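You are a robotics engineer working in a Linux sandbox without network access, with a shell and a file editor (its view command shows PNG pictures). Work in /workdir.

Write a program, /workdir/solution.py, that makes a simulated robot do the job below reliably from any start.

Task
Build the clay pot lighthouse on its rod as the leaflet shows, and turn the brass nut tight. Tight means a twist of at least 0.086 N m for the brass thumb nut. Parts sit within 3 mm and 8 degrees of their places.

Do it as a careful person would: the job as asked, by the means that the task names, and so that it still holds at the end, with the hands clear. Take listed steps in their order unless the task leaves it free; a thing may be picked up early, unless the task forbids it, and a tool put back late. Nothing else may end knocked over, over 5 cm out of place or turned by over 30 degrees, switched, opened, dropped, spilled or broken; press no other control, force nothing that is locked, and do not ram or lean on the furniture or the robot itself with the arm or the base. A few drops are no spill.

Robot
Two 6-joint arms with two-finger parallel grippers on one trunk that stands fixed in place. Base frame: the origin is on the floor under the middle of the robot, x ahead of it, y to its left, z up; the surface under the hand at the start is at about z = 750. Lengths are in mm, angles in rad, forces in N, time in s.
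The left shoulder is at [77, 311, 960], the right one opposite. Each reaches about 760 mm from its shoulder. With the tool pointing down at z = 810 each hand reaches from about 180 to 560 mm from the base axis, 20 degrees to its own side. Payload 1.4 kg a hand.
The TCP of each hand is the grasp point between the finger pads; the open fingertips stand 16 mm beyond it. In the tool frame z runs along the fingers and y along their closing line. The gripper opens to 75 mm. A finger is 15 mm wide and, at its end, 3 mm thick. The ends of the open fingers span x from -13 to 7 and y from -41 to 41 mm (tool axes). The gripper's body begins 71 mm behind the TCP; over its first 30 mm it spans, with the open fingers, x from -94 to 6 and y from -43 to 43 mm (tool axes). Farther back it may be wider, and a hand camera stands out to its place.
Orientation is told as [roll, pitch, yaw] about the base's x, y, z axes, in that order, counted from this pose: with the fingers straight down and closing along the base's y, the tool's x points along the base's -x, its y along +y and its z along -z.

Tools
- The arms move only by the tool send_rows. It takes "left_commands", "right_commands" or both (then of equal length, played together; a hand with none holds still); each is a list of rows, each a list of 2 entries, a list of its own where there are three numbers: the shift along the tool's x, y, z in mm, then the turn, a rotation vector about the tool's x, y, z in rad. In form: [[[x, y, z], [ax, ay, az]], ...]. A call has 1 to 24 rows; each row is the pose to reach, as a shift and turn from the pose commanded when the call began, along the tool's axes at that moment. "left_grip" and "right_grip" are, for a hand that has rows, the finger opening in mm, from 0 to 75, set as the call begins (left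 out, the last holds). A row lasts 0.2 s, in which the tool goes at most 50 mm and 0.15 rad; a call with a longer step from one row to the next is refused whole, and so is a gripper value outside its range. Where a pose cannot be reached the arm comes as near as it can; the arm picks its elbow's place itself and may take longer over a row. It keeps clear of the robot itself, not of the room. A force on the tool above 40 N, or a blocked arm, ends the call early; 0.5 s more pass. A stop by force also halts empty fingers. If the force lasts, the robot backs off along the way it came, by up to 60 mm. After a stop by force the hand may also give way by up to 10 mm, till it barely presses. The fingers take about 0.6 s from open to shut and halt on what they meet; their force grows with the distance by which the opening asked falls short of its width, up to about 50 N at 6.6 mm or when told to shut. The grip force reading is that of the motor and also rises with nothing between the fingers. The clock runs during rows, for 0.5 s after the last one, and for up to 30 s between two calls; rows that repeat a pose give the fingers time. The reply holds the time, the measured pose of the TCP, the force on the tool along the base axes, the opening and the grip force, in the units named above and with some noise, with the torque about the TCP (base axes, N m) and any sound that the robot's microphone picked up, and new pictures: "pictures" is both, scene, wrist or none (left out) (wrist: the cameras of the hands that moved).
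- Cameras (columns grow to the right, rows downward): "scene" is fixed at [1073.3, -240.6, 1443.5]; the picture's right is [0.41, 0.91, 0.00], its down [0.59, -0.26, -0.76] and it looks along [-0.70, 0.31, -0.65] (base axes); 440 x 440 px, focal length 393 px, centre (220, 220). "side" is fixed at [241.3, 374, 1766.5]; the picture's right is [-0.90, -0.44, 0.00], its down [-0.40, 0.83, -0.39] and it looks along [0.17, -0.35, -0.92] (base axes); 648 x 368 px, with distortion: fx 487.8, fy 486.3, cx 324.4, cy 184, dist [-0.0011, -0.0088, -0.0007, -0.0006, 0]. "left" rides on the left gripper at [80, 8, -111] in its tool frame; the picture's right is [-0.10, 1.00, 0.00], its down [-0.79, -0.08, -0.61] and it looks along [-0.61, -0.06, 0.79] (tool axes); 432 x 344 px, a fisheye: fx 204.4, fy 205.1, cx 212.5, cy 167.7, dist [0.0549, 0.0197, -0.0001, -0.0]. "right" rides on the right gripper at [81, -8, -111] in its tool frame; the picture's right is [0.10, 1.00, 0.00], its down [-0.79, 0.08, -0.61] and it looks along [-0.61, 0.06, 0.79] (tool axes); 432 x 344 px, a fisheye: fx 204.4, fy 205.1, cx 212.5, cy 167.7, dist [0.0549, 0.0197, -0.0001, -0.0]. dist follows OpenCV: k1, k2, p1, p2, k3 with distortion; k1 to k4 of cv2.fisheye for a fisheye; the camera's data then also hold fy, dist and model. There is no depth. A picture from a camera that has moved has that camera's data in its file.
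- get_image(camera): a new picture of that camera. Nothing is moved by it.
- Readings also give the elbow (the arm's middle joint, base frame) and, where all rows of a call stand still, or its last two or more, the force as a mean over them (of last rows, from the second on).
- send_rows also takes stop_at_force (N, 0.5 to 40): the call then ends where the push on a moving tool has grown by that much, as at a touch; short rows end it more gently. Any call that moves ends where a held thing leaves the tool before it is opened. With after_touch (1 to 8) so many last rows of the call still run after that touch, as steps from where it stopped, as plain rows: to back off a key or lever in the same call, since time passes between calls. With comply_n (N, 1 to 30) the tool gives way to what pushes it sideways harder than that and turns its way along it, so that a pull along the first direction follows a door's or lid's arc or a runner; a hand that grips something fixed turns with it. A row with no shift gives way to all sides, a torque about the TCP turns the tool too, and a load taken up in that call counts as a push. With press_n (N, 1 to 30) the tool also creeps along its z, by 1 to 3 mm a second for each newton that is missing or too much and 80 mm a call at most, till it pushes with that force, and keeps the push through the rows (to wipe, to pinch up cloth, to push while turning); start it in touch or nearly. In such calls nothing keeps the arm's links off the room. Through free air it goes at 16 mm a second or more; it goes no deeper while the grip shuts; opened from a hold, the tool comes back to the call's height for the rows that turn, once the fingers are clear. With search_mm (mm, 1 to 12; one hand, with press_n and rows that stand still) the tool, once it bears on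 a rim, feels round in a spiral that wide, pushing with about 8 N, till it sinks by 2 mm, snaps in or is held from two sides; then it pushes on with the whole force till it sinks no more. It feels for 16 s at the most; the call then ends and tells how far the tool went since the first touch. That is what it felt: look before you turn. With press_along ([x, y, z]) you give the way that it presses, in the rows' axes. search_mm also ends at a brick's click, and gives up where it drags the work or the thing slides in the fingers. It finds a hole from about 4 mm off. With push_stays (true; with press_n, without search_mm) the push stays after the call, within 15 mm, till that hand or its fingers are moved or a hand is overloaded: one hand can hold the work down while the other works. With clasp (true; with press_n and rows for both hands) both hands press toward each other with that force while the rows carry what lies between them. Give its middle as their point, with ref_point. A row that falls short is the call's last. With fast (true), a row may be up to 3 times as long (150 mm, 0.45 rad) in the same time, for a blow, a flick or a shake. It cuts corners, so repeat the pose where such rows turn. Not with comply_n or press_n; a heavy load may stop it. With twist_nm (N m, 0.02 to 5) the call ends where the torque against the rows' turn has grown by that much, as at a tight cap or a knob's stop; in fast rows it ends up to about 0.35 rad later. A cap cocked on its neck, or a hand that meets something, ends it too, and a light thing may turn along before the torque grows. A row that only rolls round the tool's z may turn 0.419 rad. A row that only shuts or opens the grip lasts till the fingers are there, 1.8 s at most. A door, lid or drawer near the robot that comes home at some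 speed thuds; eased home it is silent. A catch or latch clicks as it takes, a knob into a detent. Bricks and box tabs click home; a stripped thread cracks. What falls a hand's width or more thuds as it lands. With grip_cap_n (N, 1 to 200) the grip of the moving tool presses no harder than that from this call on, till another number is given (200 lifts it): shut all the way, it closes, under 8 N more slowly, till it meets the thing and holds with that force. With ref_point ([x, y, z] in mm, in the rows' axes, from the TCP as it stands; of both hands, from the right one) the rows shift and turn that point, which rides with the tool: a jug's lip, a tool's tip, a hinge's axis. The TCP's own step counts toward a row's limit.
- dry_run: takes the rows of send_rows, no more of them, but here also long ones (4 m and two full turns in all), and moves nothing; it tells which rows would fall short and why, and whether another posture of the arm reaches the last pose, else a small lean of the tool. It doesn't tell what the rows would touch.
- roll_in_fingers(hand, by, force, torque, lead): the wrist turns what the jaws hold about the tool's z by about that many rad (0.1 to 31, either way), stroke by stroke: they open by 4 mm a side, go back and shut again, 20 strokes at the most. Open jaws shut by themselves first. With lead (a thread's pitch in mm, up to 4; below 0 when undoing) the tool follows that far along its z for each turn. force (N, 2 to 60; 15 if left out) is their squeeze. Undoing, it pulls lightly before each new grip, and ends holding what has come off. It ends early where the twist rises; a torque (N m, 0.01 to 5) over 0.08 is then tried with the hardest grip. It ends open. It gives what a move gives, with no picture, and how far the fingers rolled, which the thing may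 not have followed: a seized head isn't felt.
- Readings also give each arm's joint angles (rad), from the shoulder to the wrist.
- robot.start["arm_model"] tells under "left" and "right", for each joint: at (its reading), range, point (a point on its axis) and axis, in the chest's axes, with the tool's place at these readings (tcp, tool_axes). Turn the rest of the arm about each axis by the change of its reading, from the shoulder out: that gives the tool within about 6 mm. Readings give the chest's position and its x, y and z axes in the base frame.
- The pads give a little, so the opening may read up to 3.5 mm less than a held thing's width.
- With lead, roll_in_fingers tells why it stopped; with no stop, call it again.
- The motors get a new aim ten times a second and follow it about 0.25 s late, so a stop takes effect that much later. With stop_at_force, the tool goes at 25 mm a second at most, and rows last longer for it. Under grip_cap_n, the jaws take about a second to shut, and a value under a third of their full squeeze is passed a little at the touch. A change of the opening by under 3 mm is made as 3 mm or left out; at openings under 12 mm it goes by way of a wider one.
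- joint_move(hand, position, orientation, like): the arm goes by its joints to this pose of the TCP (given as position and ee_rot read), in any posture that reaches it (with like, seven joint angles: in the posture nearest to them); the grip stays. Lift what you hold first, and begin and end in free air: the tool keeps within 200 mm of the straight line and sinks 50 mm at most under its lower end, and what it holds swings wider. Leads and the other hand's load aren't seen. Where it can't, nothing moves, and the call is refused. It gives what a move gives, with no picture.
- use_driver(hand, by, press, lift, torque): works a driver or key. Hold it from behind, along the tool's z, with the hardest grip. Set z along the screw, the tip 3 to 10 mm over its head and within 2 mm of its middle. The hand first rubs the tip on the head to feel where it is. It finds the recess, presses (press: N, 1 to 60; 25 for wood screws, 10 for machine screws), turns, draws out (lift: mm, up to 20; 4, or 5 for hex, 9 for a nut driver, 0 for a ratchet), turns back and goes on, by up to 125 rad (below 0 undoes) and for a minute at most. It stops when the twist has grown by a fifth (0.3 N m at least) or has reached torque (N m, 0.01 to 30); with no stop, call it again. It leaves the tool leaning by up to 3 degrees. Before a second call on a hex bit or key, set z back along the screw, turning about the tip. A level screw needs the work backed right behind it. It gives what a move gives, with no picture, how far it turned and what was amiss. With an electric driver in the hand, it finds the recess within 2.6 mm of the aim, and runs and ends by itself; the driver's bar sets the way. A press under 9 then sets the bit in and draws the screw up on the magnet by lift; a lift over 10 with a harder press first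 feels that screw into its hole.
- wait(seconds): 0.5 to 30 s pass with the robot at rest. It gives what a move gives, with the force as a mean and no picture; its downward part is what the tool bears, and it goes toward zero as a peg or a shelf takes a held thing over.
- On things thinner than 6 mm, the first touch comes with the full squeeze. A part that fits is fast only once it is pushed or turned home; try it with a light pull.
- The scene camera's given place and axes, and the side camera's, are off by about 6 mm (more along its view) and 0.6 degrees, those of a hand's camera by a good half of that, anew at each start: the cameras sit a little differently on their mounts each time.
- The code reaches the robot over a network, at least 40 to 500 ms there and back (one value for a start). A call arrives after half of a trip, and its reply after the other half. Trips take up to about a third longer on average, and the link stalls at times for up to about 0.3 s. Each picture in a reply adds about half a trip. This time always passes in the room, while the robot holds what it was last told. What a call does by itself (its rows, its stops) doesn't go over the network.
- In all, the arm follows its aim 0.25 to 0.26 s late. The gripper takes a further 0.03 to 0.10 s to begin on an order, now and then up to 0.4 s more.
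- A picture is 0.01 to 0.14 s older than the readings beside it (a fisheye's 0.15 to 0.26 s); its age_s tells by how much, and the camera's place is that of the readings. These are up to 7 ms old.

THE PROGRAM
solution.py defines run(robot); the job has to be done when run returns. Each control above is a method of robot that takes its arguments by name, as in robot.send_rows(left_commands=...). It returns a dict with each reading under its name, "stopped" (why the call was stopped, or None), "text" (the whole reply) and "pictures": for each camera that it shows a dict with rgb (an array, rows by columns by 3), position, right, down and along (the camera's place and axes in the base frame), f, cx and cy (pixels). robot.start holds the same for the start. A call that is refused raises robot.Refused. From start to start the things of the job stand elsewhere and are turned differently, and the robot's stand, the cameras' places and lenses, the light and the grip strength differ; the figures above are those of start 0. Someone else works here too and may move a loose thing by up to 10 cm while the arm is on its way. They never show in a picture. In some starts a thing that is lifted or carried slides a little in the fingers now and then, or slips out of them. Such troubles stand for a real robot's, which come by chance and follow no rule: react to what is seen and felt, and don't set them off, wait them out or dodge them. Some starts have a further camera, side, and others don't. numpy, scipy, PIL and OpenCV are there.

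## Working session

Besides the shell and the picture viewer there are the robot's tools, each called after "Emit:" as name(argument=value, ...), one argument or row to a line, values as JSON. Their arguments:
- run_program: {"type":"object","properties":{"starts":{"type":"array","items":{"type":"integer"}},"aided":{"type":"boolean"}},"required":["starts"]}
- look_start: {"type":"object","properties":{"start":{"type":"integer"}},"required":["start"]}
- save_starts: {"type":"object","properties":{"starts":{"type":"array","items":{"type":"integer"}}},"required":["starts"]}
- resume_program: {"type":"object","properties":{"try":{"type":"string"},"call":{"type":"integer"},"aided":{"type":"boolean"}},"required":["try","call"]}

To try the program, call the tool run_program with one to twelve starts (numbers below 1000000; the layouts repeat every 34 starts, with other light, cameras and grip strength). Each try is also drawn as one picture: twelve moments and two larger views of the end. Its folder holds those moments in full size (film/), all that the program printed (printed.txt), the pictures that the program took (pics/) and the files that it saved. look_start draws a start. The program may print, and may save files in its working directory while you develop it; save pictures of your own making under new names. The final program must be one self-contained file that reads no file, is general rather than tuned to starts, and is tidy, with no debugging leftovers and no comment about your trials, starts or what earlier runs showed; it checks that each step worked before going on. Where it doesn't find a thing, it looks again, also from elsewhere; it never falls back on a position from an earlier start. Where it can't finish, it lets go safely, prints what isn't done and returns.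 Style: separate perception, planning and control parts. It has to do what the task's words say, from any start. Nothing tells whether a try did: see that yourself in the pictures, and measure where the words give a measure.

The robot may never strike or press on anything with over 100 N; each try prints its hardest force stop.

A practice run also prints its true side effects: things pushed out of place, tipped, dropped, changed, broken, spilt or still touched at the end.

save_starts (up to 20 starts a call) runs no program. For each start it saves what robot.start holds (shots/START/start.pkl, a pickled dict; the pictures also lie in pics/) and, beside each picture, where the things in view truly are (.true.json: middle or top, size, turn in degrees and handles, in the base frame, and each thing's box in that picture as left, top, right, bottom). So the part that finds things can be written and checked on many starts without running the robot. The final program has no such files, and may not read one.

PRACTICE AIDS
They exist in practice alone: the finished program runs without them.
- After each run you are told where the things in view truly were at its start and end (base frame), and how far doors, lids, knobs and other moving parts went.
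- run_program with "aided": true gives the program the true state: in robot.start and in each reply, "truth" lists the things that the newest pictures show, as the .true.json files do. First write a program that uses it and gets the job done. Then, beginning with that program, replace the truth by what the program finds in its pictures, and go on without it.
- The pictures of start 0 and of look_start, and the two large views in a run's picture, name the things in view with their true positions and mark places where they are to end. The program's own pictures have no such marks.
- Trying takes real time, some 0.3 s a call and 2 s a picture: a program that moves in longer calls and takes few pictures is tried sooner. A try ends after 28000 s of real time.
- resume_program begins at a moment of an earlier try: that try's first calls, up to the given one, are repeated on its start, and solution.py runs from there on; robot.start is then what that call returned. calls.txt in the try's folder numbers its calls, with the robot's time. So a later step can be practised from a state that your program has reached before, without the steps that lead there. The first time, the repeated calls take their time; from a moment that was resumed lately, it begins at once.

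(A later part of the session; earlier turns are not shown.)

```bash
    def put_aside(self, hand, part):
        """Leave a held part at any free spot."""
        hold = inverse(self.world.pose(part.name)) @ self.world.pose(hand)
        for spot in self.planner.free_spots(part)[::2]:
            for pose, _ in self.planner.set_downs(hand, part, hold, spot):
                return self.set_down(hand, part, pose)
        raise Trouble(f"there is no place to leave the {part.name}")

    # --- Building ---

    def bore_error(self, part, height):
        """The shift that brings the part's hole onto the rod's axis, with its foot at this height."""
        bore = place(self.world.pose(part.name), np.array([0, 0, part.bore]))[0]
        return np.r_[self.world.pose(BASE)[:2, 3], BOARD_TOP + height + part.bore] - bore

    def bring_over_rod(self, hand, part):
        """Carry the part over the rod and see both from two sides; gives the hand's heading there."""
        top = rod_heights(part)[0]
        for _ in range(4):
            hold = self.hold_of(hand, part)
            spin, cost = self.planner.mount_spin(hand, part, hold)
            if not np.isfinite(cost):
                raise Trouble(f"the {part.name} cannot go on the rod as it is held")
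            self.post_observer(hand, self.planner.mount_poses(part, spin, hold))
            self.world.loosen(BASE, spread((1, 1, 0), 0))
            self.travel(hand, [self.planner.on_rod(top, spin, hold)])
            seen = self.see_held(hand, part, (hand, OTHER[hand]))
            if not any(BASE in names for names in seen):
                self.find_base()
                continue
            poses = self.planner.mount_poses(part, spin, self.hold_of(hand, part))
            LOG("over rod", self.bore_error(part, top).round(1), "hold", to_vector(self.hold_of(hand, part) @ inverse(hold)).round(2), [sorted(n[:5] for n in names) for names in seen])
            if joint_room(self.world.solve(hand, poses[1:])).min() > 0.02 and travel(difference(poses[0], self.world.pose(hand))) < 60:
                return spin
        raise Trouble(f"the {part.name} does not come to stand over the rod")

    def find_base(self):
        views, seen = self.look(*self.fixed_cameras, *HANDS, first=[BASE])
        if not any(BASE in names for names in seen) and not self.search(views, BASE):
            self.find(BASE, near=self.world.pose(BASE)[:3, 3])

    def align(self, hand, part, spin, offset):
        """Hold the part's hole just over the rod's tip."""
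        entry = rod_heights(part)[1]

        def error():
            return self.bore_error(part, entry) + offset

        self.arms.line(hand, shift(*offset) @ self.planner.on_rod(entry + 1, spin, self.hold_of(hand, part)), pace=14)
        for _ in range(4):
            self.arms.settle(hand, error, 0.6, 2.0)
            seen = self.see_held(hand, part, (hand, OTHER[hand]))
            miss = error()
            LOG("align", miss.round(1), "sd", np.sqrt(np.diag(self.world.doubt(part.name, BASE)))[:3].round(2), [[n in names for n in (part.name, BASE)] for names in seen], "tilt", np.degrees(self.world.pose(part.name)[:2, 2]).round(1))
            if length(miss[:2]) < 1.6:
                break
        self.arms.settle(hand, error, 0.5, 2.5)

    def thread(self, hand, part, spin):
        """Lower the part till the rod is through its hole."""
        world, entry = self.world, rod_heights(part)[1]
        for back, aside in ((0.3, 0), (0, 0), (2, 0), (-2, 0), (0, 2), (0, -2)):
            self.align(hand, part, spin, turn(Z, spin)[:3, :3] @ (-back, aside, 0))
            self.arms.line(hand, shift(z=self.bore_error(part, entry - 17)[2]) @ world.pose(hand), pace=5)
            self.check_hold(hand, part)
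            past = self.bore_error(part, entry - 5)[2]
            world.loosen(BASE, spread((1.5, 1.5, 0), 0))
            LOG("past", past.round(1), self.arms.reply[hand + "_force"])
            if past > 3:
                # The part may have given way in the fingers, so the pictures have to agree.
                self.see_held(hand, part, (hand, OTHER[hand]))
                miss = self.bore_error(part, entry - 5)
                LOG("seen past", miss.round(1))
                if miss[2] > 4 and length(miss[:2]) < 4.5:
                    return
            self.arms.line(hand, shift(z=self.bore_error(part, entry + 3)[2]) @ world.pose(hand), pace=8)
        raise Trouble(f"the rod does not find the hole of the {part.name}")

    def let_go(self, hand, part, height):
        """Leave the part on the rod and draw back."""
        self.arms.grip(hand, open_width(part))
        self.world.put(part.name, self.world.pose(BASE) @ shift(z=height), spread((1.2, 1.2, 3), (2, 2, 0)), BASE)
        self.world.loosen(BASE, spread((4, 4, 0), 0))
        self.built.append(part.name)

    def lower(self, hand, part, spin):
        """Slide the threaded part down to its seat and leave it there."""
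        world, arms = self.world, self.arms
        tool = self.planner.on_rod(part.seat + 1.5, spin, self.hold_of(hand, part))
        try:
            arms.line(hand, tool, pace=12)
            LOG("lowered", self.bore_error(part, part.seat).round(1), arms.reply[hand + "_force"])
            arms.settle(hand, lambda: (0, 0, 1) * np.minimum(self.bore_error(part, part.seat + 1), 0), 1, 1.5)
        except Trouble as trouble:
            LOG(trouble)
        self.let_go(hand, part, part.seat)
        arms.line(hand, backed_off(world.pose(hand)), pace=22)

    def seat_error(self, part, cameras):
        """How far above its seat the part is seen on the rod; None if it is not seen there."""
        for wider in (0, 25):
            self.world.loosen(part.name, spread((0, 0, wider), 0))
            seen = self.look(*cameras, first=[BASE, part.name])[1]
            if any(part.name in names for names in seen):
                pose = inverse(self.world.pose(BASE)) @ self.world.pose(part.name)
                LOG("seat", (pose[:3, 3] - (0, 0, part.seat)).round(1), np.degrees(pose[:2, 2]).round(1), [[n in names for n in (part.name, BASE)] for names in seen], "base", self.world.pose(BASE)[:2, 3].round(1))
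                return pose[2, 3] - part.seat
        return None

    def build_in(self, part):
        """One attempt to bring a part from the board onto the rod; False if it only got nearer."""
        grasp = self.pick(part)
        hand = grasp.hand
        if grasp.set_down is not None:
            hold = inverse(self.world.pose(part.name)) @ self.world.pose(hand)
            pose = grasp.set_down @ grasp.hold @ inverse(hold)
            self.set_down(hand, part, pose_along(grasp.set_down[:3, 2], grasp.set_down[:3, 3]) @ inverse(pose_along(pose[:3, 2], pose[:3, 3])) @ pose)
            return False
        spin = self.bring_over_rod(hand, part)
        if part is NUT:
            self.start_nut(hand, spin)
        else:
            self.thread(hand, part, spin)
            self.lower(hand, part, spin)
        above = self.seat_error(part, (hand, OTHER[hand]))
        if above is None:
            self.built.remove(part.name)
            kept = self.world.pose(part.name)
            self.eyes.tumbled.add(part.name)
            self.world.forget(part.name)
            if self.search(self.look(*self.fixed_cameras, *HANDS)[0], part.name):
                raise Trouble(f"the {part.name} did not stay on the rod")
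            self.world.put(part.name, kept, spread(1, 1), BASE, part.shape)
            self.built.append(part.name)
        return True

    def recover(self, part):
        """Get back to empty hands after a step has failed."""
        world = self.world
        for hand in HANDS:
            if self.held_by(hand) is not part:
                continue
            if world.opening[hand] < 0.6 * part.width:
                below = np.r_[world.pose(hand)[:2, 3], BOARD_TOP]
                world.parent[part.name] = None
                world.forget(part.name)
                self.eyes.tumbled.add(part.name)
                self.overview = []
                world.loosen(BASE, spread((4, 4, 0), 0))
                self.find(part.name, near=below)
                continue
            if length(self.bore_error(part, 0)[:2]) < 30:
                self.arms.line(hand, shift(z=self.bore_error(part, rod_heights(part)[0])[2]) @ world.pose(hand), pace=14)
            self.put_aside(hand, part)

    def add(self, part):
        reason = "it takes too many moves"
        for _ in range(7):
            try:
                self.recover(part)
                if part.name in self.built or self.build_in(part):
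                    return
            except Trouble as trouble:
                reason = trouble
                LOG("TROUBLE", trouble)
        raise Trouble(f"the {part.name} is not built in: {reason}")

    # --- The nut ---

    def orbit(self, height, spins, hold=NUT_HOLD):
        return list(self.planner.on_rod(height, np.asarray(spins), hold))

    @staticmethod
    def spins(first, last, step=6.5 * DEG):
        return np.linspace(first, last, int(abs(last - first) / step) + 2)[1:]

    def nut_height(self):
        return self.world.pose(NUT.name)[2, 3] - BOARD_TOP

    def start_nut(self, hand, spin):
        """Set the nut on the rod and give it a first turn before letting go."""
        world, arms = self.world, self.arms
        self.align(hand, NUT, spin, np.zeros(3))
        arms.line(hand, shift(z=self.bore_error(NUT, NUT_RESTS - 1.5)[2]) @ world.pose(hand), pace=3)
        hold = self.hold_of(hand, NUT)
        spins = self.spins(spin, spin - 100 * DEG)
        fit = joint_room(world.solve(hand, np.array(self.orbit(NUT_RESTS, spins, hold)))) > 0.12
        space = self.space(hand, ignore=SHAPES)
        fit &= space.clearance(np.nan_to_num(world.solve(hand, np.array(self.orbit(NUT_RESTS, spins, hold))))) > 15
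        spins = np.r_[spin, spins[np.cumprod(fit) > 0]]
        LOG("nut down", self.bore_error(NUT, NUT_RESTS).round(1), "first turn", np.degrees(spin - spins[-1]).round())
        arms.press_through(hand, self.orbit(NUT_RESTS - 0.7, np.r_[spins, spins[-1]], hold), [3] * len(spins) + [0])
        LOG("nut turned", self.bore_error(NUT, NUT_RESTS).round(1))
        self.check_hold(hand, NUT)
        self.let_go(hand, NUT, NUT_RESTS)
        arms.line(hand, shift(z=14) @ world.pose(hand), pace=10)

    def regrip_nut(self, hand, left, right):
        """Swing the open hand back over the nut, come down round it and see that it is there."""
        world, arms = self.world, self.arms
        height = self.nut_height()
        poses = (self.orbit(height + 9, [right]) + self.orbit(height + 13, self.spins(right, left))
                 + self.orbit(height + 1, [left]))
        arms.line(hand, *poses, pace=9, opening=open_width(NUT, tight=True) + 4, wait=True)
        world.loosen(BASE, spread((3, 3, 0), 0))
        world.loosen(NUT.name, spread((0.2, 0.2, 0.5), (0.5, 0.5, 0)))
        seen = self.look(OTHER[hand], hand, first=[BASE, NUT.name])[1]
        LOG("regrip", (self.orbit(self.nut_height(), [left])[0] - world.pose(hand))[:3, 3].round(1), "nut", (inverse(world.pose(BASE)) @ world.pose(NUT.name))[:3, 3].round(1), [[n in names for n in (NUT.name, BASE)] for names in seen], "base", world.pose(BASE)[:2, 3].round(1))
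        arms.settle(hand, lambda: (self.orbit(self.nut_height(), [left])[0] - world.pose(hand))[:3, 3], 1.2, 2.0)

    def close_on_nut(self, hand, squeeze):
        self.arms.grip(hand, 0, squeeze)
        if abs(self.world.opening[hand] - NUT.width) > 4.5:
            raise Trouble("the fingers did not close on the nut")

    def twist(self, hand, left, right, height, push):
        """Turn in steps while pressing down; gives the twist that each step reads, in N m."""
        arms, twists = self.arms, []
        height -= 0.2 * push        # the hand truly stands lower than it reads under this push
        arms.press_through(hand, self.orbit(height, [left] * 5), np.linspace(0, push, 6)[1:])
        stops = np.linspace(left, right, 5)
        for first, last in zip(stops, stops[1:]):
            spins = self.spins(first, last, 5 * DEG)
            arms.press_through(hand, self.orbit(height, spins), [push] * len(spins))
            lag = difference(self.world.pose(hand), self.orbit(height, [last])[0])[5]
            twists.append((arms.reply[hand + "_moment"][2], np.degrees(lag), arms.reply[hand + "_force"][2]))
        arms.press_through(hand, self.orbit(height, [right] * 3), np.linspace(push, 0, 4)[1:])
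        return np.array(twists)

    def tighten(self):
        """Run the nut down its thread, then turn it tight while pressing the tower on the board."""
        world, arms = self.world, self.arms
        sweeps = {hand: self.planner.nut_sweep(hand, NUT_HOLD) for hand in HANDS}
        hand = max(HANDS, key=lambda hand: sweeps[hand][0] - sweeps[hand][1]
                   - 1e-3 * length(world.pose(BASE)[:2, 3] - SHOULDER[hand][:2, 3]))
        left, right = sweeps[hand]
        LOG("sweep", hand, np.degrees([left, right]).round())
        if left - right < 25 * DEG:
            raise Trouble("no hand can turn the nut")
        self.post_observer(hand, np.array(self.orbit(NUT_RESTS, np.linspace(left, right, 7)[[3, 0, 1, 2, 4, 5, 6]])))
        self.travel(hand, self.orbit(NUT_RESTS + 30, [left]), opening=open_width(NUT))
        self.look(OTHER[hand], hand, first=[BASE, NUT.name])
        turned, at = 0.0, left
        while turned < 2 * np.pi * (NUT_RESTS - NUT.seat) / PITCH:
            self.regrip_nut(hand, left, at)
            self.close_on_nut(hand, CARRY_SQUEEZE)
            arms.line(hand, *self.orbit(self.nut_height() - 0.5, self.spins(left, right)))
            turned, at = turned + left - right, right
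        middle, half = (left + right) / 2, min((left - right) / 2, 45 * DEG)
        left, right = middle + half, middle - half
        arms.line(hand, *self.orbit(self.nut_height() + 13, np.r_[at, self.spins(at, left)]), pace=9, opening=open_width(NUT), wait=True)
        free = self.twist(hand, left, right, self.nut_height() + 13, 0)
        LOG("free", free.T.round(2).tolist())
        tight = 0
        for stroke in range(12):
            self.regrip_nut(hand, left, right)
            self.close_on_nut(hand, FULL_SQUEEZE)
            twists = self.twist(hand, left, right, self.nut_height(), 14) - free
            LOG("twist", twists.T.round(2).tolist())
            firm = twists[:, 0] > TIGHT_TWIST
            tight += np.any(firm[1:] & firm[:-1])
            if tight == 2:
                break
        arms.line(hand, shift(z=30) @ world.pose(hand), pace=12, opening=open_width(NUT), wait=True)
        if not tight:
            raise Trouble("the nut does not come tight")

    def stand_clear(self):
        """Leave whatever is held in a safe place and draw both arms back."""
        for hand in HANDS:
            try:
                part = self.held_by(hand)
                if part:
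                    self.recover(part)
                if "board" in self.world.shape:
                    self.arms.grip(hand, FULL_OPENING)
                    self.rest(hand, floor=None if BASE in self.world.shape else HIGH_FLOOR)
            except Trouble as trouble:
                print(f"The {hand} arm stays where it is: {trouble}.")

    def build(self):
        try:
            self.survey()
            for part in PARTS:
                self.add(part)
            self.tighten()
            print("The lighthouse is built and its nut is tight.")
        except Trouble as trouble:
            missing = [part.name for part in PARTS if part.name not in self.built]
            print(f"Not done: {trouble}. Not on the rod: {', '.join(missing) or 'nothing'}. The nut is not tight.")
        self.stand_clear()


def run(robot):
    Builder(robot).build()
E
python3 - <<'E'
s=open('/workdir/src/1_geometry.py').read()
s=s.replace('''def place(pose, points):''','''def travel(nudge):
    """The size of a nudge in mm, with its turn taken at a hand's length."""
    return length(nudge[:3]) + 200 * length(nudge[3:])


def place(pose, points):''')
open('/workdir/src/1_geometry.py','w').write(s)
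s=open('/workdir/src/3_world.py').read()
s=s.replace('''        step = difference(reading, self.reading[hand])
        kept = np.exp(-max(length(step[:3]) + 200 * length(step[3:]) - 0.6, 0) / WOBBLE_RANGE)''','''        kept = np.exp(-max(travel(difference(reading, self.reading[hand])) - 0.6, 0) / WOBBLE_RANGE)''')
open('/workdir/src/3_world.py','w').write(s)
s=open('/workdir/src/8_build.py').read()
a=s.index("        pose = self.world.pose(part.name)\n        if part.reversible and"); b=s.index("    def approach")
s=s[:a]+'''        pose = self.world.pose(part.name)
        if part.reversible and pose[:3, 2] @ planned[:3, 2] < 0:
            pose = pose @ turned_over(part)
        pose = spun_like(pose, planned)
        return pose, pose @ grasp.hold

'''+s[b:]
s=s.replace('''        seen = world.pose(part.name)
        pose = pose_along(pose[:3, 2], pose[:3, 3]) @ inverse(pose_along(seen[:3, 2], seen[:3, 3])) @ seen
        tool = pose @ inverse(seen) @ world.pose(hand)
''','''        seen = world.pose(part.name)
        tool = spun_like(pose, seen) @ inverse(seen) @ world.pose(hand)
''')
s=s.replace('''            pose = grasp.set_down @ grasp.hold @ inverse(hold)
            self.set_down(hand, part, pose_along(grasp.set_down[:3, 2], grasp.set_down[:3, 3]) @ inverse(pose_along(pose[:3, 2], pose[:3, 3])) @ pose)
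''','''            self.set_down(hand, part, spun_like(grasp.set_down, grasp.set_down @ grasp.hold @ inverse(hold)))
''')
open('/workdir/src/8_build.py','w').write(s)
s=open('/workdir/src/1_geometry.py').read()
s=s.replace('''# --- The arms ---''','''def spun_like(pose, model):
    """The pose turned about its own z till its x points as nearly as it can like the model's."""
    x, y, _ = pose[:3, :3].T @ model[:3, 0]
    return pose @ turn(Z, np.arctan2(y, x))


# --- The arms ---''')
open('/workdir/src/1_geometry.py','w').write(s)
E
cat > dev/tail.py <<'E'


_run = run
def run(robot):
    import pickle, time, traceback, sys
    global LOG
    log = [('start', {}, robot.start)]; out = open('trace.txt', 'w'); t0 = time.time(); state = {'t': 0}
    class Spy:
        Refused = robot.Refused; start = robot.start
        def __getattr__(s, name):
            def call(**k):
                r = getattr(robot, name)(**k); log.append((name, k, r)); state['t'] = r.get('time', state['t']); return r
            return call
    def LOG(*a): print('%d/%.0f' % (len(log) - 1, state['t']), *a, file=out, flush=True)
    np.set_printoptions(suppress=True, linewidth=200)
    try: _run(Spy())
    except Exception: LOG(traceback.format_exc()); print('CRASH', traceback.format_exc()[-400:])
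    finally:
        LOG('real', round(time.time() - t0), 'cpu', round(time.process_time())); pickle.dump(log, open('log.pkl', 'wb'))
E
cat > dev/mk.sh <<'E'
#!/bin/sh
cd /workdir; (echo "import os; os.environ['OMP_NUM_THREADS']=os.environ['OPENBLAS_NUM_THREADS']='1'"; cat src/*.py dev/tail.py) > solution.py; python3 -m py_compile solution.py
E
chmod +x dev/mk.sh; dev/mk.sh; wc -l solution.py
```

```text
2021 solution.py
```

```bash
cd /workdir && wc -l src/*.py dev/tail.py solution.py && cat dev/mk.sh dev/tail.py && cat src/1_geometry.py src/2_things.py
```

```text
   192 src/1_geometry.py
   197 src/2_things.py
   146 src/3_world.py
   199 src/4_view.py
   282 src/5_perceive.py
   297 src/6_plan.py
   110 src/7_arms.py
   578 src/8_build.py
    19 dev/tail.py
  2021 solution.py
  4041 total
#!/bin/sh
cd /workdir; (echo "import os; os.environ['OMP_NUM_THREADS']=os.environ['OPENBLAS_NUM_THREADS']='1'"; cat src/*.py dev/tail.py) > solution.py; python3 -m py_compile solution.py


_run = run
def run(robot):
    import pickle, time, traceback, sys
    global LOG
    log = [('start', {}, robot.start)]; out = open('trace.txt', 'w'); t0 = time.time(); state = {'t': 0}
    class Spy:
        Refused = robot.Refused; start = robot.start
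        def __getattr__(s, name):
            def call(**k):
                r = getattr(robot, name)(**k); log.append((name, k, r)); state['t'] = r.get('time', state['t']); return r
            return call
    def LOG(*a): print('%d/%.0f' % (len(log) - 1, state['t']), *a, file=out, flush=True)
    np.set_printoptions(suppress=True, linewidth=200)
    try: _run(Spy())
    except Exception: LOG(traceback.format_exc()); print('CRASH', traceback.format_exc()[-400:])
    finally:
        LOG('real', round(time.time() - t0), 'cpu', round(time.process_time())); pickle.dump(log, open('log.pkl', 'wb'))
"""Build the clay pot lighthouse on its rod and turn the brass nut tight.

The arms read their pose only roughly, so every picture feeds one filter that
holds the places of the parts together with the errors of arms and cameras.
The file has four parts: models, perception, planning and control.
Lengths are in mm, angles in rad, and poses are 4 x 4 matrices.
"""
import itertools
from dataclasses import dataclass, replace

import cv2
import numpy as np
from scipy.sparse.csgraph import dijkstra
from scipy.spatial.transform import Rotation

# =============================================================================
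# Models: poses, the robot and the things of the job
# =============================================================================

DEG = np.pi / 180
X, Y, Z = range(3)
HANDS = ("left", "right")
OTHER = {"left": "right", "right": "left"}
SIDE = {"left": 1, "right": -1}


def shift(x=0.0, y=0.0, z=0.0):
    pose = np.eye(4)
    pose[:3, 3] = x, y, z
    return pose


def turn(axis, angle):
    """A turn about one axis; an array of angles gives an array of poses."""
    pose = np.zeros(np.shape(angle) + (4, 4))
    i, j = (axis + 1) % 3, (axis + 2) % 3
    pose[..., i, i] = pose[..., j, j] = np.cos(angle)
    pose[..., j, i] = np.sin(angle)
    pose[..., i, j] = -pose[..., j, i]
    pose[..., axis, axis] = pose[..., 3, 3] = 1
    return pose


def inverse(pose):
    return np.linalg.inv(pose)


def from_vector(vector):
    """The pose of a shift (first three) and a rotation vector (last three)."""
    pose = shift(*vector[:3])
    pose[:3, :3] = cv2.Rodrigues(np.array(vector[3:], float))[0]
    return pose


def to_vector(pose):
    return np.r_[pose[:3, 3], Rotation.from_matrix(pose[:3, :3]).as_rotvec()]


def nudged(pose, vector):
    """The pose shifted, and turned about its own origin, along the base axes."""
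    new = from_vector(vector)
    new[:3, :3] = new[:3, :3] @ pose[:3, :3]
    new[:3, 3] += pose[:3, 3]
    return new


def difference(pose, reference):
    """The vector that nudges the reference into the pose."""
    spin = Rotation.from_matrix(pose[:3, :3] @ reference[:3, :3].T).as_rotvec()
    return np.r_[pose[:3, 3] - reference[:3, 3], spin]


def travel(nudge):
    """The size of a nudge in mm, with its turn taken at a hand's length."""
    return length(nudge[:3]) + 200 * length(nudge[3:])


def place(pose, points):
    """Points given in the pose's frame, told in its parent's frame."""
    return points @ np.swapaxes(pose[..., :3, :3], -1, -2) + pose[..., None, :3, 3]


def length(vectors):
    return np.sqrt(np.sum(np.square(vectors), axis=-1))


def unit(vectors):
    return vectors / (length(vectors)[..., None] + 1e-12)


def carried(source, target):
    """The matrix that tells a nudge of one pose as the nudge of another fixed to it."""
    x, y, z = target[:3, 3] - source[:3, 3]
    matrix = np.eye(6)
    matrix[:3, 3:] = (0, z, -y), (-z, 0, x), (y, -x, 0)
    return matrix


def pose_along(axis, origin):
    """A pose at the origin whose z lies along the axis."""
    heading, lean = np.arctan2(axis[1], axis[0]), np.arctan2(np.hypot(axis[0], axis[1]), axis[2])
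    return shift(*origin) @ turn(Z, heading) @ turn(Y, lean) @ turn(Z, -heading)


def spun_like(pose, model):
    """The pose turned about its own z till its x points as nearly as it can like the model's."""
    x, y, _ = pose[:3, :3].T @ model[:3, 0]
    return pose @ turn(Z, np.arctan2(y, x))


# --- The arms -----------------------------------------------------------------

TOOL_DOWN = np.diag([-1.0, 1, -1, 1])
JOINT_AXES = (Z, Y, Y, Y, Z, X)
LINKS = [shift(*v) for v in ((0, 0, 0), (20, 0, 0), (0, 0, 264), (245, 0, 60), (74, 0, 0), (0, 0, 0))]
FLANGE = shift(166.3, 0, -44) @ turn(Y, np.pi / 2)
SHOULDER = {hand: shift(60, 300 * SIDE[hand], 960) for hand in HANDS}
JOINT_LOW = np.array([-2.2, -1.536, -1.22, -1.536, -1.536, -2.059])
JOINT_HIGH = np.array([2.2, 2.059, 1.483, 1.536, 1.536, 2.059])
STIFFNESS = np.array([80, 80, 80, 11, 11, 11.0])                  # N m per rad
FRICTION_LAG = np.array([0.1, 0.4, 0.25, 0.4, 0.25, 0.15]) * DEG  # a joint trails its aim by this
LINK_MASSES = ((1, (0, 0, 132), 1.2), (1, (0, 0, 264), 0.3), (2, (122, 0, 30), 0.6),
               (2, (245, 0, 60), 0.4), (3, (74, 0, 0), 0.4), (5, (60, 0, 0), 0.7))
FULL_OPENING = 75.0


def attitude(heading, lean):
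    """Fingers that lean from straight down toward the heading and close level."""
    return turn(Z, heading) @ turn(Y, -np.asarray(lean)) @ TOOL_DOWN


def link_frames(shoulder, joints):
    """The frames of the six links and, last, of the tool."""
    frames, frame = [], shoulder
    for k, (link, axis) in enumerate(zip(LINKS, JOINT_AXES)):
        frame = frame @ link @ turn(axis, joints[..., k])
        frames.append(frame)
    return frames + [frame @ FLANGE]


def joints_for(shoulder, tool):
    """The joint angles for tool poses; NaN where the arm is too short."""
    flange = inverse(shoulder) @ tool @ inverse(FLANGE)
    wrist = flange[..., :3, 3]
    heading = np.arctan2(wrist[..., 1], wrist[..., 0])
    m = turn(Z, -heading) @ flange
    pitch = np.arctan2(-m[..., 2, 0], m[..., 0, 0])
    yaw = np.arcsin(np.clip(m[..., 1, 0], -1, 1))
    roll = np.arctan2(-m[..., 1, 2], m[..., 1, 1])
    out = np.hypot(wrist[..., 0], wrist[..., 1]) - LINKS[1][0, 3] - LINKS[4][0, 3] * np.cos(pitch)
    up = wrist[..., 2] + LINKS[4][0, 3] * np.sin(pitch)
    upper, fore = LINKS[2][2, 3], length(LINKS[3][:3, 3])
    cosine = (out ** 2 + up ** 2 - upper ** 2 - fore ** 2) / (2 * upper * fore)
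    bend = np.arccos(np.where(np.abs(cosine) < 1.005, np.clip(cosine, -1, 1), np.nan))
    lean = np.arctan2(out, up) - np.arctan2(fore * np.sin(bend), upper + fore * np.cos(bend))
    elbow = bend - np.arctan2(LINKS[3][0, 3], LINKS[3][2, 3])
    return np.stack([heading, lean, elbow, pitch - lean - elbow, yaw, roll], -1)


def joint_room(joints):
    """How far the joints are from their nearest limit; negative if out of reach."""
    return np.nan_to_num(np.minimum(joints - JOINT_LOW, JOINT_HIGH - joints).min(-1), nan=-1.0)


def jacobian(frames):
    """The tool's shift and turn for a turn of each joint."""
    axes = np.array([frame[:3, axis] for frame, axis in zip(frames, JOINT_AXES)])
    levers = frames[-1][:3, 3] - np.array([frame[:3, 3] for frame in frames[:6]])
    return np.c_[np.cross(axes, levers), axes].T


def gravity_torques(frames):
    """The torque of the arm's own weight on each joint, in N m."""
    torques = np.zeros(frames[0].shape[:-2] + (6,))
    for link, point, mass in LINK_MASSES:
        centre = frames[link] @ np.r_[point, 1]
        for k in range(1, link + 1):
            lever, axis = centre - frames[k][..., 3], frames[k][..., JOINT_AXES[k]]
            torques[..., k] += 9.8e-3 * mass * (lever[..., 0] * axis[..., 1] - lever[..., 1] * axis[..., 0])
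    return torques


def read_pose(reply, hand):
    roll, pitch, yaw = reply[hand + "_ee_rot"]
    return shift(*reply[hand + "_position"]) @ turn(Z, yaw) @ turn(Y, pitch) @ turn(X, roll) @ TOOL_DOWN


def picture_pose(picture):
    pose = shift(*picture["position"])
    u, _, v = np.linalg.svd(np.c_[picture["right"], picture["down"], picture["along"]])
    pose[:3, :3] = u @ v
    return pose


# --- Shapes -------------------------------------------------------------------

class Solid:
    """A body of revolution, given by (radius, height) corners from foot to top."""

    def __init__(self, *profile):
        self.profile = np.array(profile, float)
        self.radius, self.height = self.profile[:, 0].max(), self.profile[-1, 1]
        self.middle = np.array([0, 0, self.height / 2])
        self.extent = np.hypot(self.radius, self.height / 2)

    def outline(self, eye, step):
        """Points and tangents of the rims and flanks that show as edges from the eye."""
        points, tangents = [], []
        for r, z in self.profile:
            a = np.linspace(0, 2 * np.pi, int(np.clip(2 * np.pi * r / step, 6, 70)), endpoint=False)
            points.append(np.c_[r * np.cos(a), r * np.sin(a), z + 0 * a])
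            tangents.append(np.c_[-np.sin(a), np.cos(a), 0 * a])
        for (r0, z0), (r1, z1) in zip(self.profile, self.profile[1:]):
            grazing = (r0 + (r1 - r0) / (z1 - z0) * (eye[2] - z0)) / (np.hypot(eye[0], eye[1]) + 1e-9)
            if z1 - z0 < 1.5 or abs(grazing) >= 1:
                continue
            count = int(np.clip((z1 - z0) / step, 2, 40))
            share = (np.arange(count)[:, None] + 0.5) / count
            for a in np.arctan2(eye[1], eye[0]) + np.arccos(grazing) * np.array([-1, 1]):
                low, high = (np.array([r * np.cos(a), r * np.sin(a), z]) for r, z in ((r0, z0), (r1, z1)))
                points.append(low + share * (high - low))
                tangents.append(np.tile(unit(high - low), (count, 1)))
        points, tangents = np.vstack(points), np.vstack(tangents)
        seen = ~self.hides(points, eye)
        return points[seen], tangents[seen]

    def skin(self, eye):
        """Points spread over the faces that are turned well toward the eye."""
        corners = np.vstack([(0.4 * self.profile[0, 0], 0), self.profile, (0.4 * self.profile[-1, 0], self.height)])
        a = np.linspace(0, 2 * np.pi, 14, endpoint=False)
        points, area = [], self.radius * (self.radius + self.height)
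        for (r0, z0), (r1, z1) in zip(corners, corners[1:]):
            rings = round(5 * (r0 + r1) / 2 * np.hypot(r1 - r0, z1 - z0) / area + 0.2)
            normal = unit(np.c_[(z1 - z0) * np.cos(a), (z1 - z0) * np.sin(a), r0 - r1 + 0 * a])
            for share in (np.arange(rings) + 0.5) / max(rings, 1):
                r, z = r0 + share * (r1 - r0), z0 + share * (z1 - z0)
                ring = np.c_[r * np.cos(a), r * np.sin(a), z + 0 * a]
                points.append(ring[np.sum(normal * unit(eye - ring), 1) > 0.35])
        return np.vstack(points)

    def hides(self, points, eye):
        """Which of the points this body hides from the eye."""
        way = unit(eye - points)
        nearest = np.sum((self.middle - points) * way, 1)
        first = np.maximum(nearest - self.extent, 0)[:, None]
        span = np.maximum(nearest[:, None] + self.extent - first, 0)
        share = np.linspace(0.02, 1, 28) ** np.where(first > 0, 1, 2)
        ray = points[:, None] + way[:, None] * (first + span * share)[..., None]
        wall = np.interp(ray[..., 2], self.profile[:, 1], self.profile[:, 0], left=0, right=0)
        return np.any(np.hypot(ray[..., 0], ray[..., 1]) < wall - 0.01, axis=1)

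    def distance(self, points):
        """About how far the points lie outside the body."""
        wall = np.interp(points[..., 2], self.profile[:, 1], self.profile[:, 0])
        beside = np.hypot(points[..., 0], points[..., 1]) - wall
        beyond = np.abs(points[..., 2] - self.height / 2) - self.height / 2
        return np.minimum(np.maximum(beside, beyond), 0) + np.hypot(np.maximum(beside, 0), np.maximum(beyond, 0))

    def depth(self, lean):
        """How far the body reaches below its middle when its axis leans so."""
        r, z = self.profile.T
        return np.max(r * abs(np.sin(lean)) + (self.height / 2 - z) * np.cos(lean))

    def resting_leans(self):
        """The leans of the axis at which the body rests on a flat top."""
        leans = np.arange(-1, 182) * DEG
        depths = np.array([self.depth(lean) for lean in leans])
        return leans[1:-1][(depths[1:-1] < depths[:-2]) & (depths[1:-1] < depths[2:])]


class Lines:
    """A shape that is known by some of its straight edges."""

    def __init__(self, *chains):
        self.chains = [np.array(chain, float) for chain in chains]
        corners = np.vstack(self.chains)
        self.middle = (corners.min(0) + corners.max(0)) / 2
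        self.extent = length(corners - self.middle).max()

    def outline(self, eye, step):
        points, tangents = [], []
        for chain in self.chains:
            for a, b in zip(chain, chain[1:]):
                count = int(np.clip(length(b - a) / step, 1, 80))
                points.append(a + (np.arange(count)[:, None] + 0.5) / count * (b - a))
                tangents.append(np.tile(unit(b - a), (count, 1)))
        return np.vstack(points), np.vstack(tangents)


class Box:
    def __init__(self, low, high):
        self.middle, self.half = np.add(high, low) / 2, np.subtract(high, low) / 2

    def distance(self, points):
        out = np.abs(points - self.middle) - self.half
        return np.minimum(out.max(-1), 0) + length(np.maximum(out, 0))


# --- The gripper, in the tool frame; a finger's y counts from its pad -----------

FINGER_CORNERS = np.array([(6.5, 0, 16), (6.5, 3, 16), (-8, 0, 16), (-8, 3, 16), (6.5, 19, -40),
                           (6.5, 0, -59), (6.5, 24, -59), (-57, 0, -59), (-57, 14, -59)])
FINGER_EDGES = ([(6.5, 2.94, 14), (6.5, 4.37, 6), (6.5, 5.92, -3), (6.5, 7.77, -12), (6.5, 12.07, -22),
                 (6.5, 16.18, -32)], [(-6.24, 0, 14), (-13.84, 0, 6), (-20.97, 0, -4), (-29.81, 0, -18)])
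FINGER_BALLS = np.array([(3.5, 1.5, 13, 3), (-5, 1.5, 13, 3), (2.5, 2.5, 0, 4), (-13, 2.5, 0, 4),
                         (1, 4.5, -15, 5.5), (-11, 4, -15, 5), (-23, 3, -15, 5), (-1, 8, -32, 8), (-17, 6, -32, 7),
                         (-33, 4, -32, 6), (-4, 12, -50, 11), (-25, 9, -50, 10), (-44, 6, -50, 8)])
PALM_CORNERS = np.array(list(itertools.product((-94, 6), (-52, 52), (-54, -125))), float)


def on_fingers(points, opening):
    """Points of one finger, told for both fingers at this opening."""
    points = np.array(points, float)
    points[:, 1] += opening / 2
    mirrored = points.copy()
    mirrored[:, 1] *= -1
    return points, mirrored


def arm_balls(frames):
    """Centres and radii of balls that cover an arm from its elbow to the palm and camera."""
    centres = [place(frames[link], np.array(points, float)) for link, points, _ in ARM_BALLS]
    return np.concatenate(centres, -2), np.concatenate([[r] * len(points) for _, points, r in ARM_BALLS])


ARM_BALLS = (
    (1, [(0, 0, z) for z in (90, 150, 210, 264)], 46),
    (2, [(30, 0, 55), (80, 0, 60), (130, 0, 60), (180, 0, 60), (245, 0, 60)], 42),
    (3, [(40, 0, 20), (74, 0, 25), (74, 0, -10)], 42),
    (6, [(-44, 0, -110), (-44, 0, -140)], 38),
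    (6, [(x, y, -83) for x in (-72, -44, -16) for y in (-29, 0, 29)], 24),
    (6, [(10, 0, -135), (40, 0, -133), (65, 0, -128)], 14),
    (6, [(82, y, -119) for y in (-12, 12)], 17),
)
OPEN_FINGERS = Lines(*(chain for edge in FINGER_EDGES for chain in on_fingers(edge, FULL_OPENING)))

PLATFORM = Box((-80, -430, 803), (160, 430, 857))      # the beam that the arms stand on
ARM_FOOT = Box((-42, -42, -105), (42, 42, 45))         # round the shoulder
PLATFORM_PIECES = [np.array(list(itertools.product((x, x + 80), (y, y + 86), (803, 857))), float)
                   for x in (0, 80) for y in range(-430, 430, 86)]


# --- The things of the job ------------------------------------------------------

@dataclass(frozen=True)
class Part:
    name: str
    colours: tuple
    shape: Solid
    seat: float          # height of its foot over the board once it is built in
    bore: float          # height over its foot at which the rod has to find its hole
    grip: float          # height over its foot down to which the fingers reach
    width: float         # the opening that is read while it is held there
    lean: float          # the hand's best lean from the part's axis, in degrees
    reversible: bool = False


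PARTS = (
    Part("large pot", ("white", "black"), Solid((34, 0), (34, 17.6), (30.3, 18.1), (19.7, 60.5)),
         seat=16, bore=56, grip=28, width=54.6, lean=60),
    Part("long spacer", ("tan",), Solid((9.3, 0), (9.3, 41)),
         seat=76, bore=0, grip=19, width=18.3, lean=56, reversible=True),
    Part("medium pot", ("red",), Solid((28.6, 0), (28.6, 12), (25.3, 12.5), (16, 49.3)),
         seat=71, bore=45, grip=22, width=44, lean=56),
    Part("short spacer", ("brown",), Solid((9.2, 0), (9.2, 31.5)),
         seat=121, bore=0, grip=9, width=18.3, lean=44, reversible=True),
    Part("small pot", ("white",), Solid((23.1, 0), (23.1, 10.2), (21, 10.6), (13.4, 39.8)),
         seat=116, bore=36, grip=13, width=36, lean=44),
    Part("railed gallery", ("black",), Solid((25.5, 0), (25.5, 15)),
         seat=156, bore=0, grip=2.2, width=51.3, lean=36),
    Part("lantern", ("yellow",), Solid((12.5, 0), (12.5, 25.8)),
         seat=161, bore=0, grip=11, width=24.9, lean=40, reversible=True),
    Part("lantern roof", ("red",), Solid((20.7, 0), (20.7, 6.8), (3.6, 16.8)),
         seat=187, bore=0, grip=2.0, width=40.8, lean=36),
    Part("brass thumb nut", ("brass",), Solid((11.3, 0), (11.3, 10.1), (7.7, 14.4), (2, 17.3)),
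         seat=205, bore=0, grip=2.0, width=22.2, lean=36),
)
NUT = PARTS[-1]
ROD_TOP = 213.0
DISC = Solid((59.5, 0), (59.5, 15))
ROD = Solid((2.7, 0), (2.7, ROD_TOP))
STAND = Solid(*DISC.profile, (ROD.radius, DISC.height + 0.1), (ROD.radius, ROD_TOP))
BOARD_TOP, TABLE_TOP = 759.0, 750.0
BOARD_HALF = np.array([170.0, 350.0])     # its x points away from the robot
BOARD = Lines([(*(BOARD_HALF * corner), 0) for corner in ((1, 1), (-1, 1), (-1, -1), (1, -1), (1, 1))])
BOARD_SLAB = Box((*-BOARD_HALF, -40), (*BOARD_HALF, 0))
# Room that is left to the leaflet on its stand and to the craft things beyond the board, in the board's frame.
SURROUNDINGS = ((Box((0, -235, 0), (220, 235, 300)), shift(BOARD_HALF[0] + 28, -55, -9) @ turn(Y, 24 * DEG)),
                (Box((105, 405, -9), (450, 900, 120)), np.eye(4)))
```

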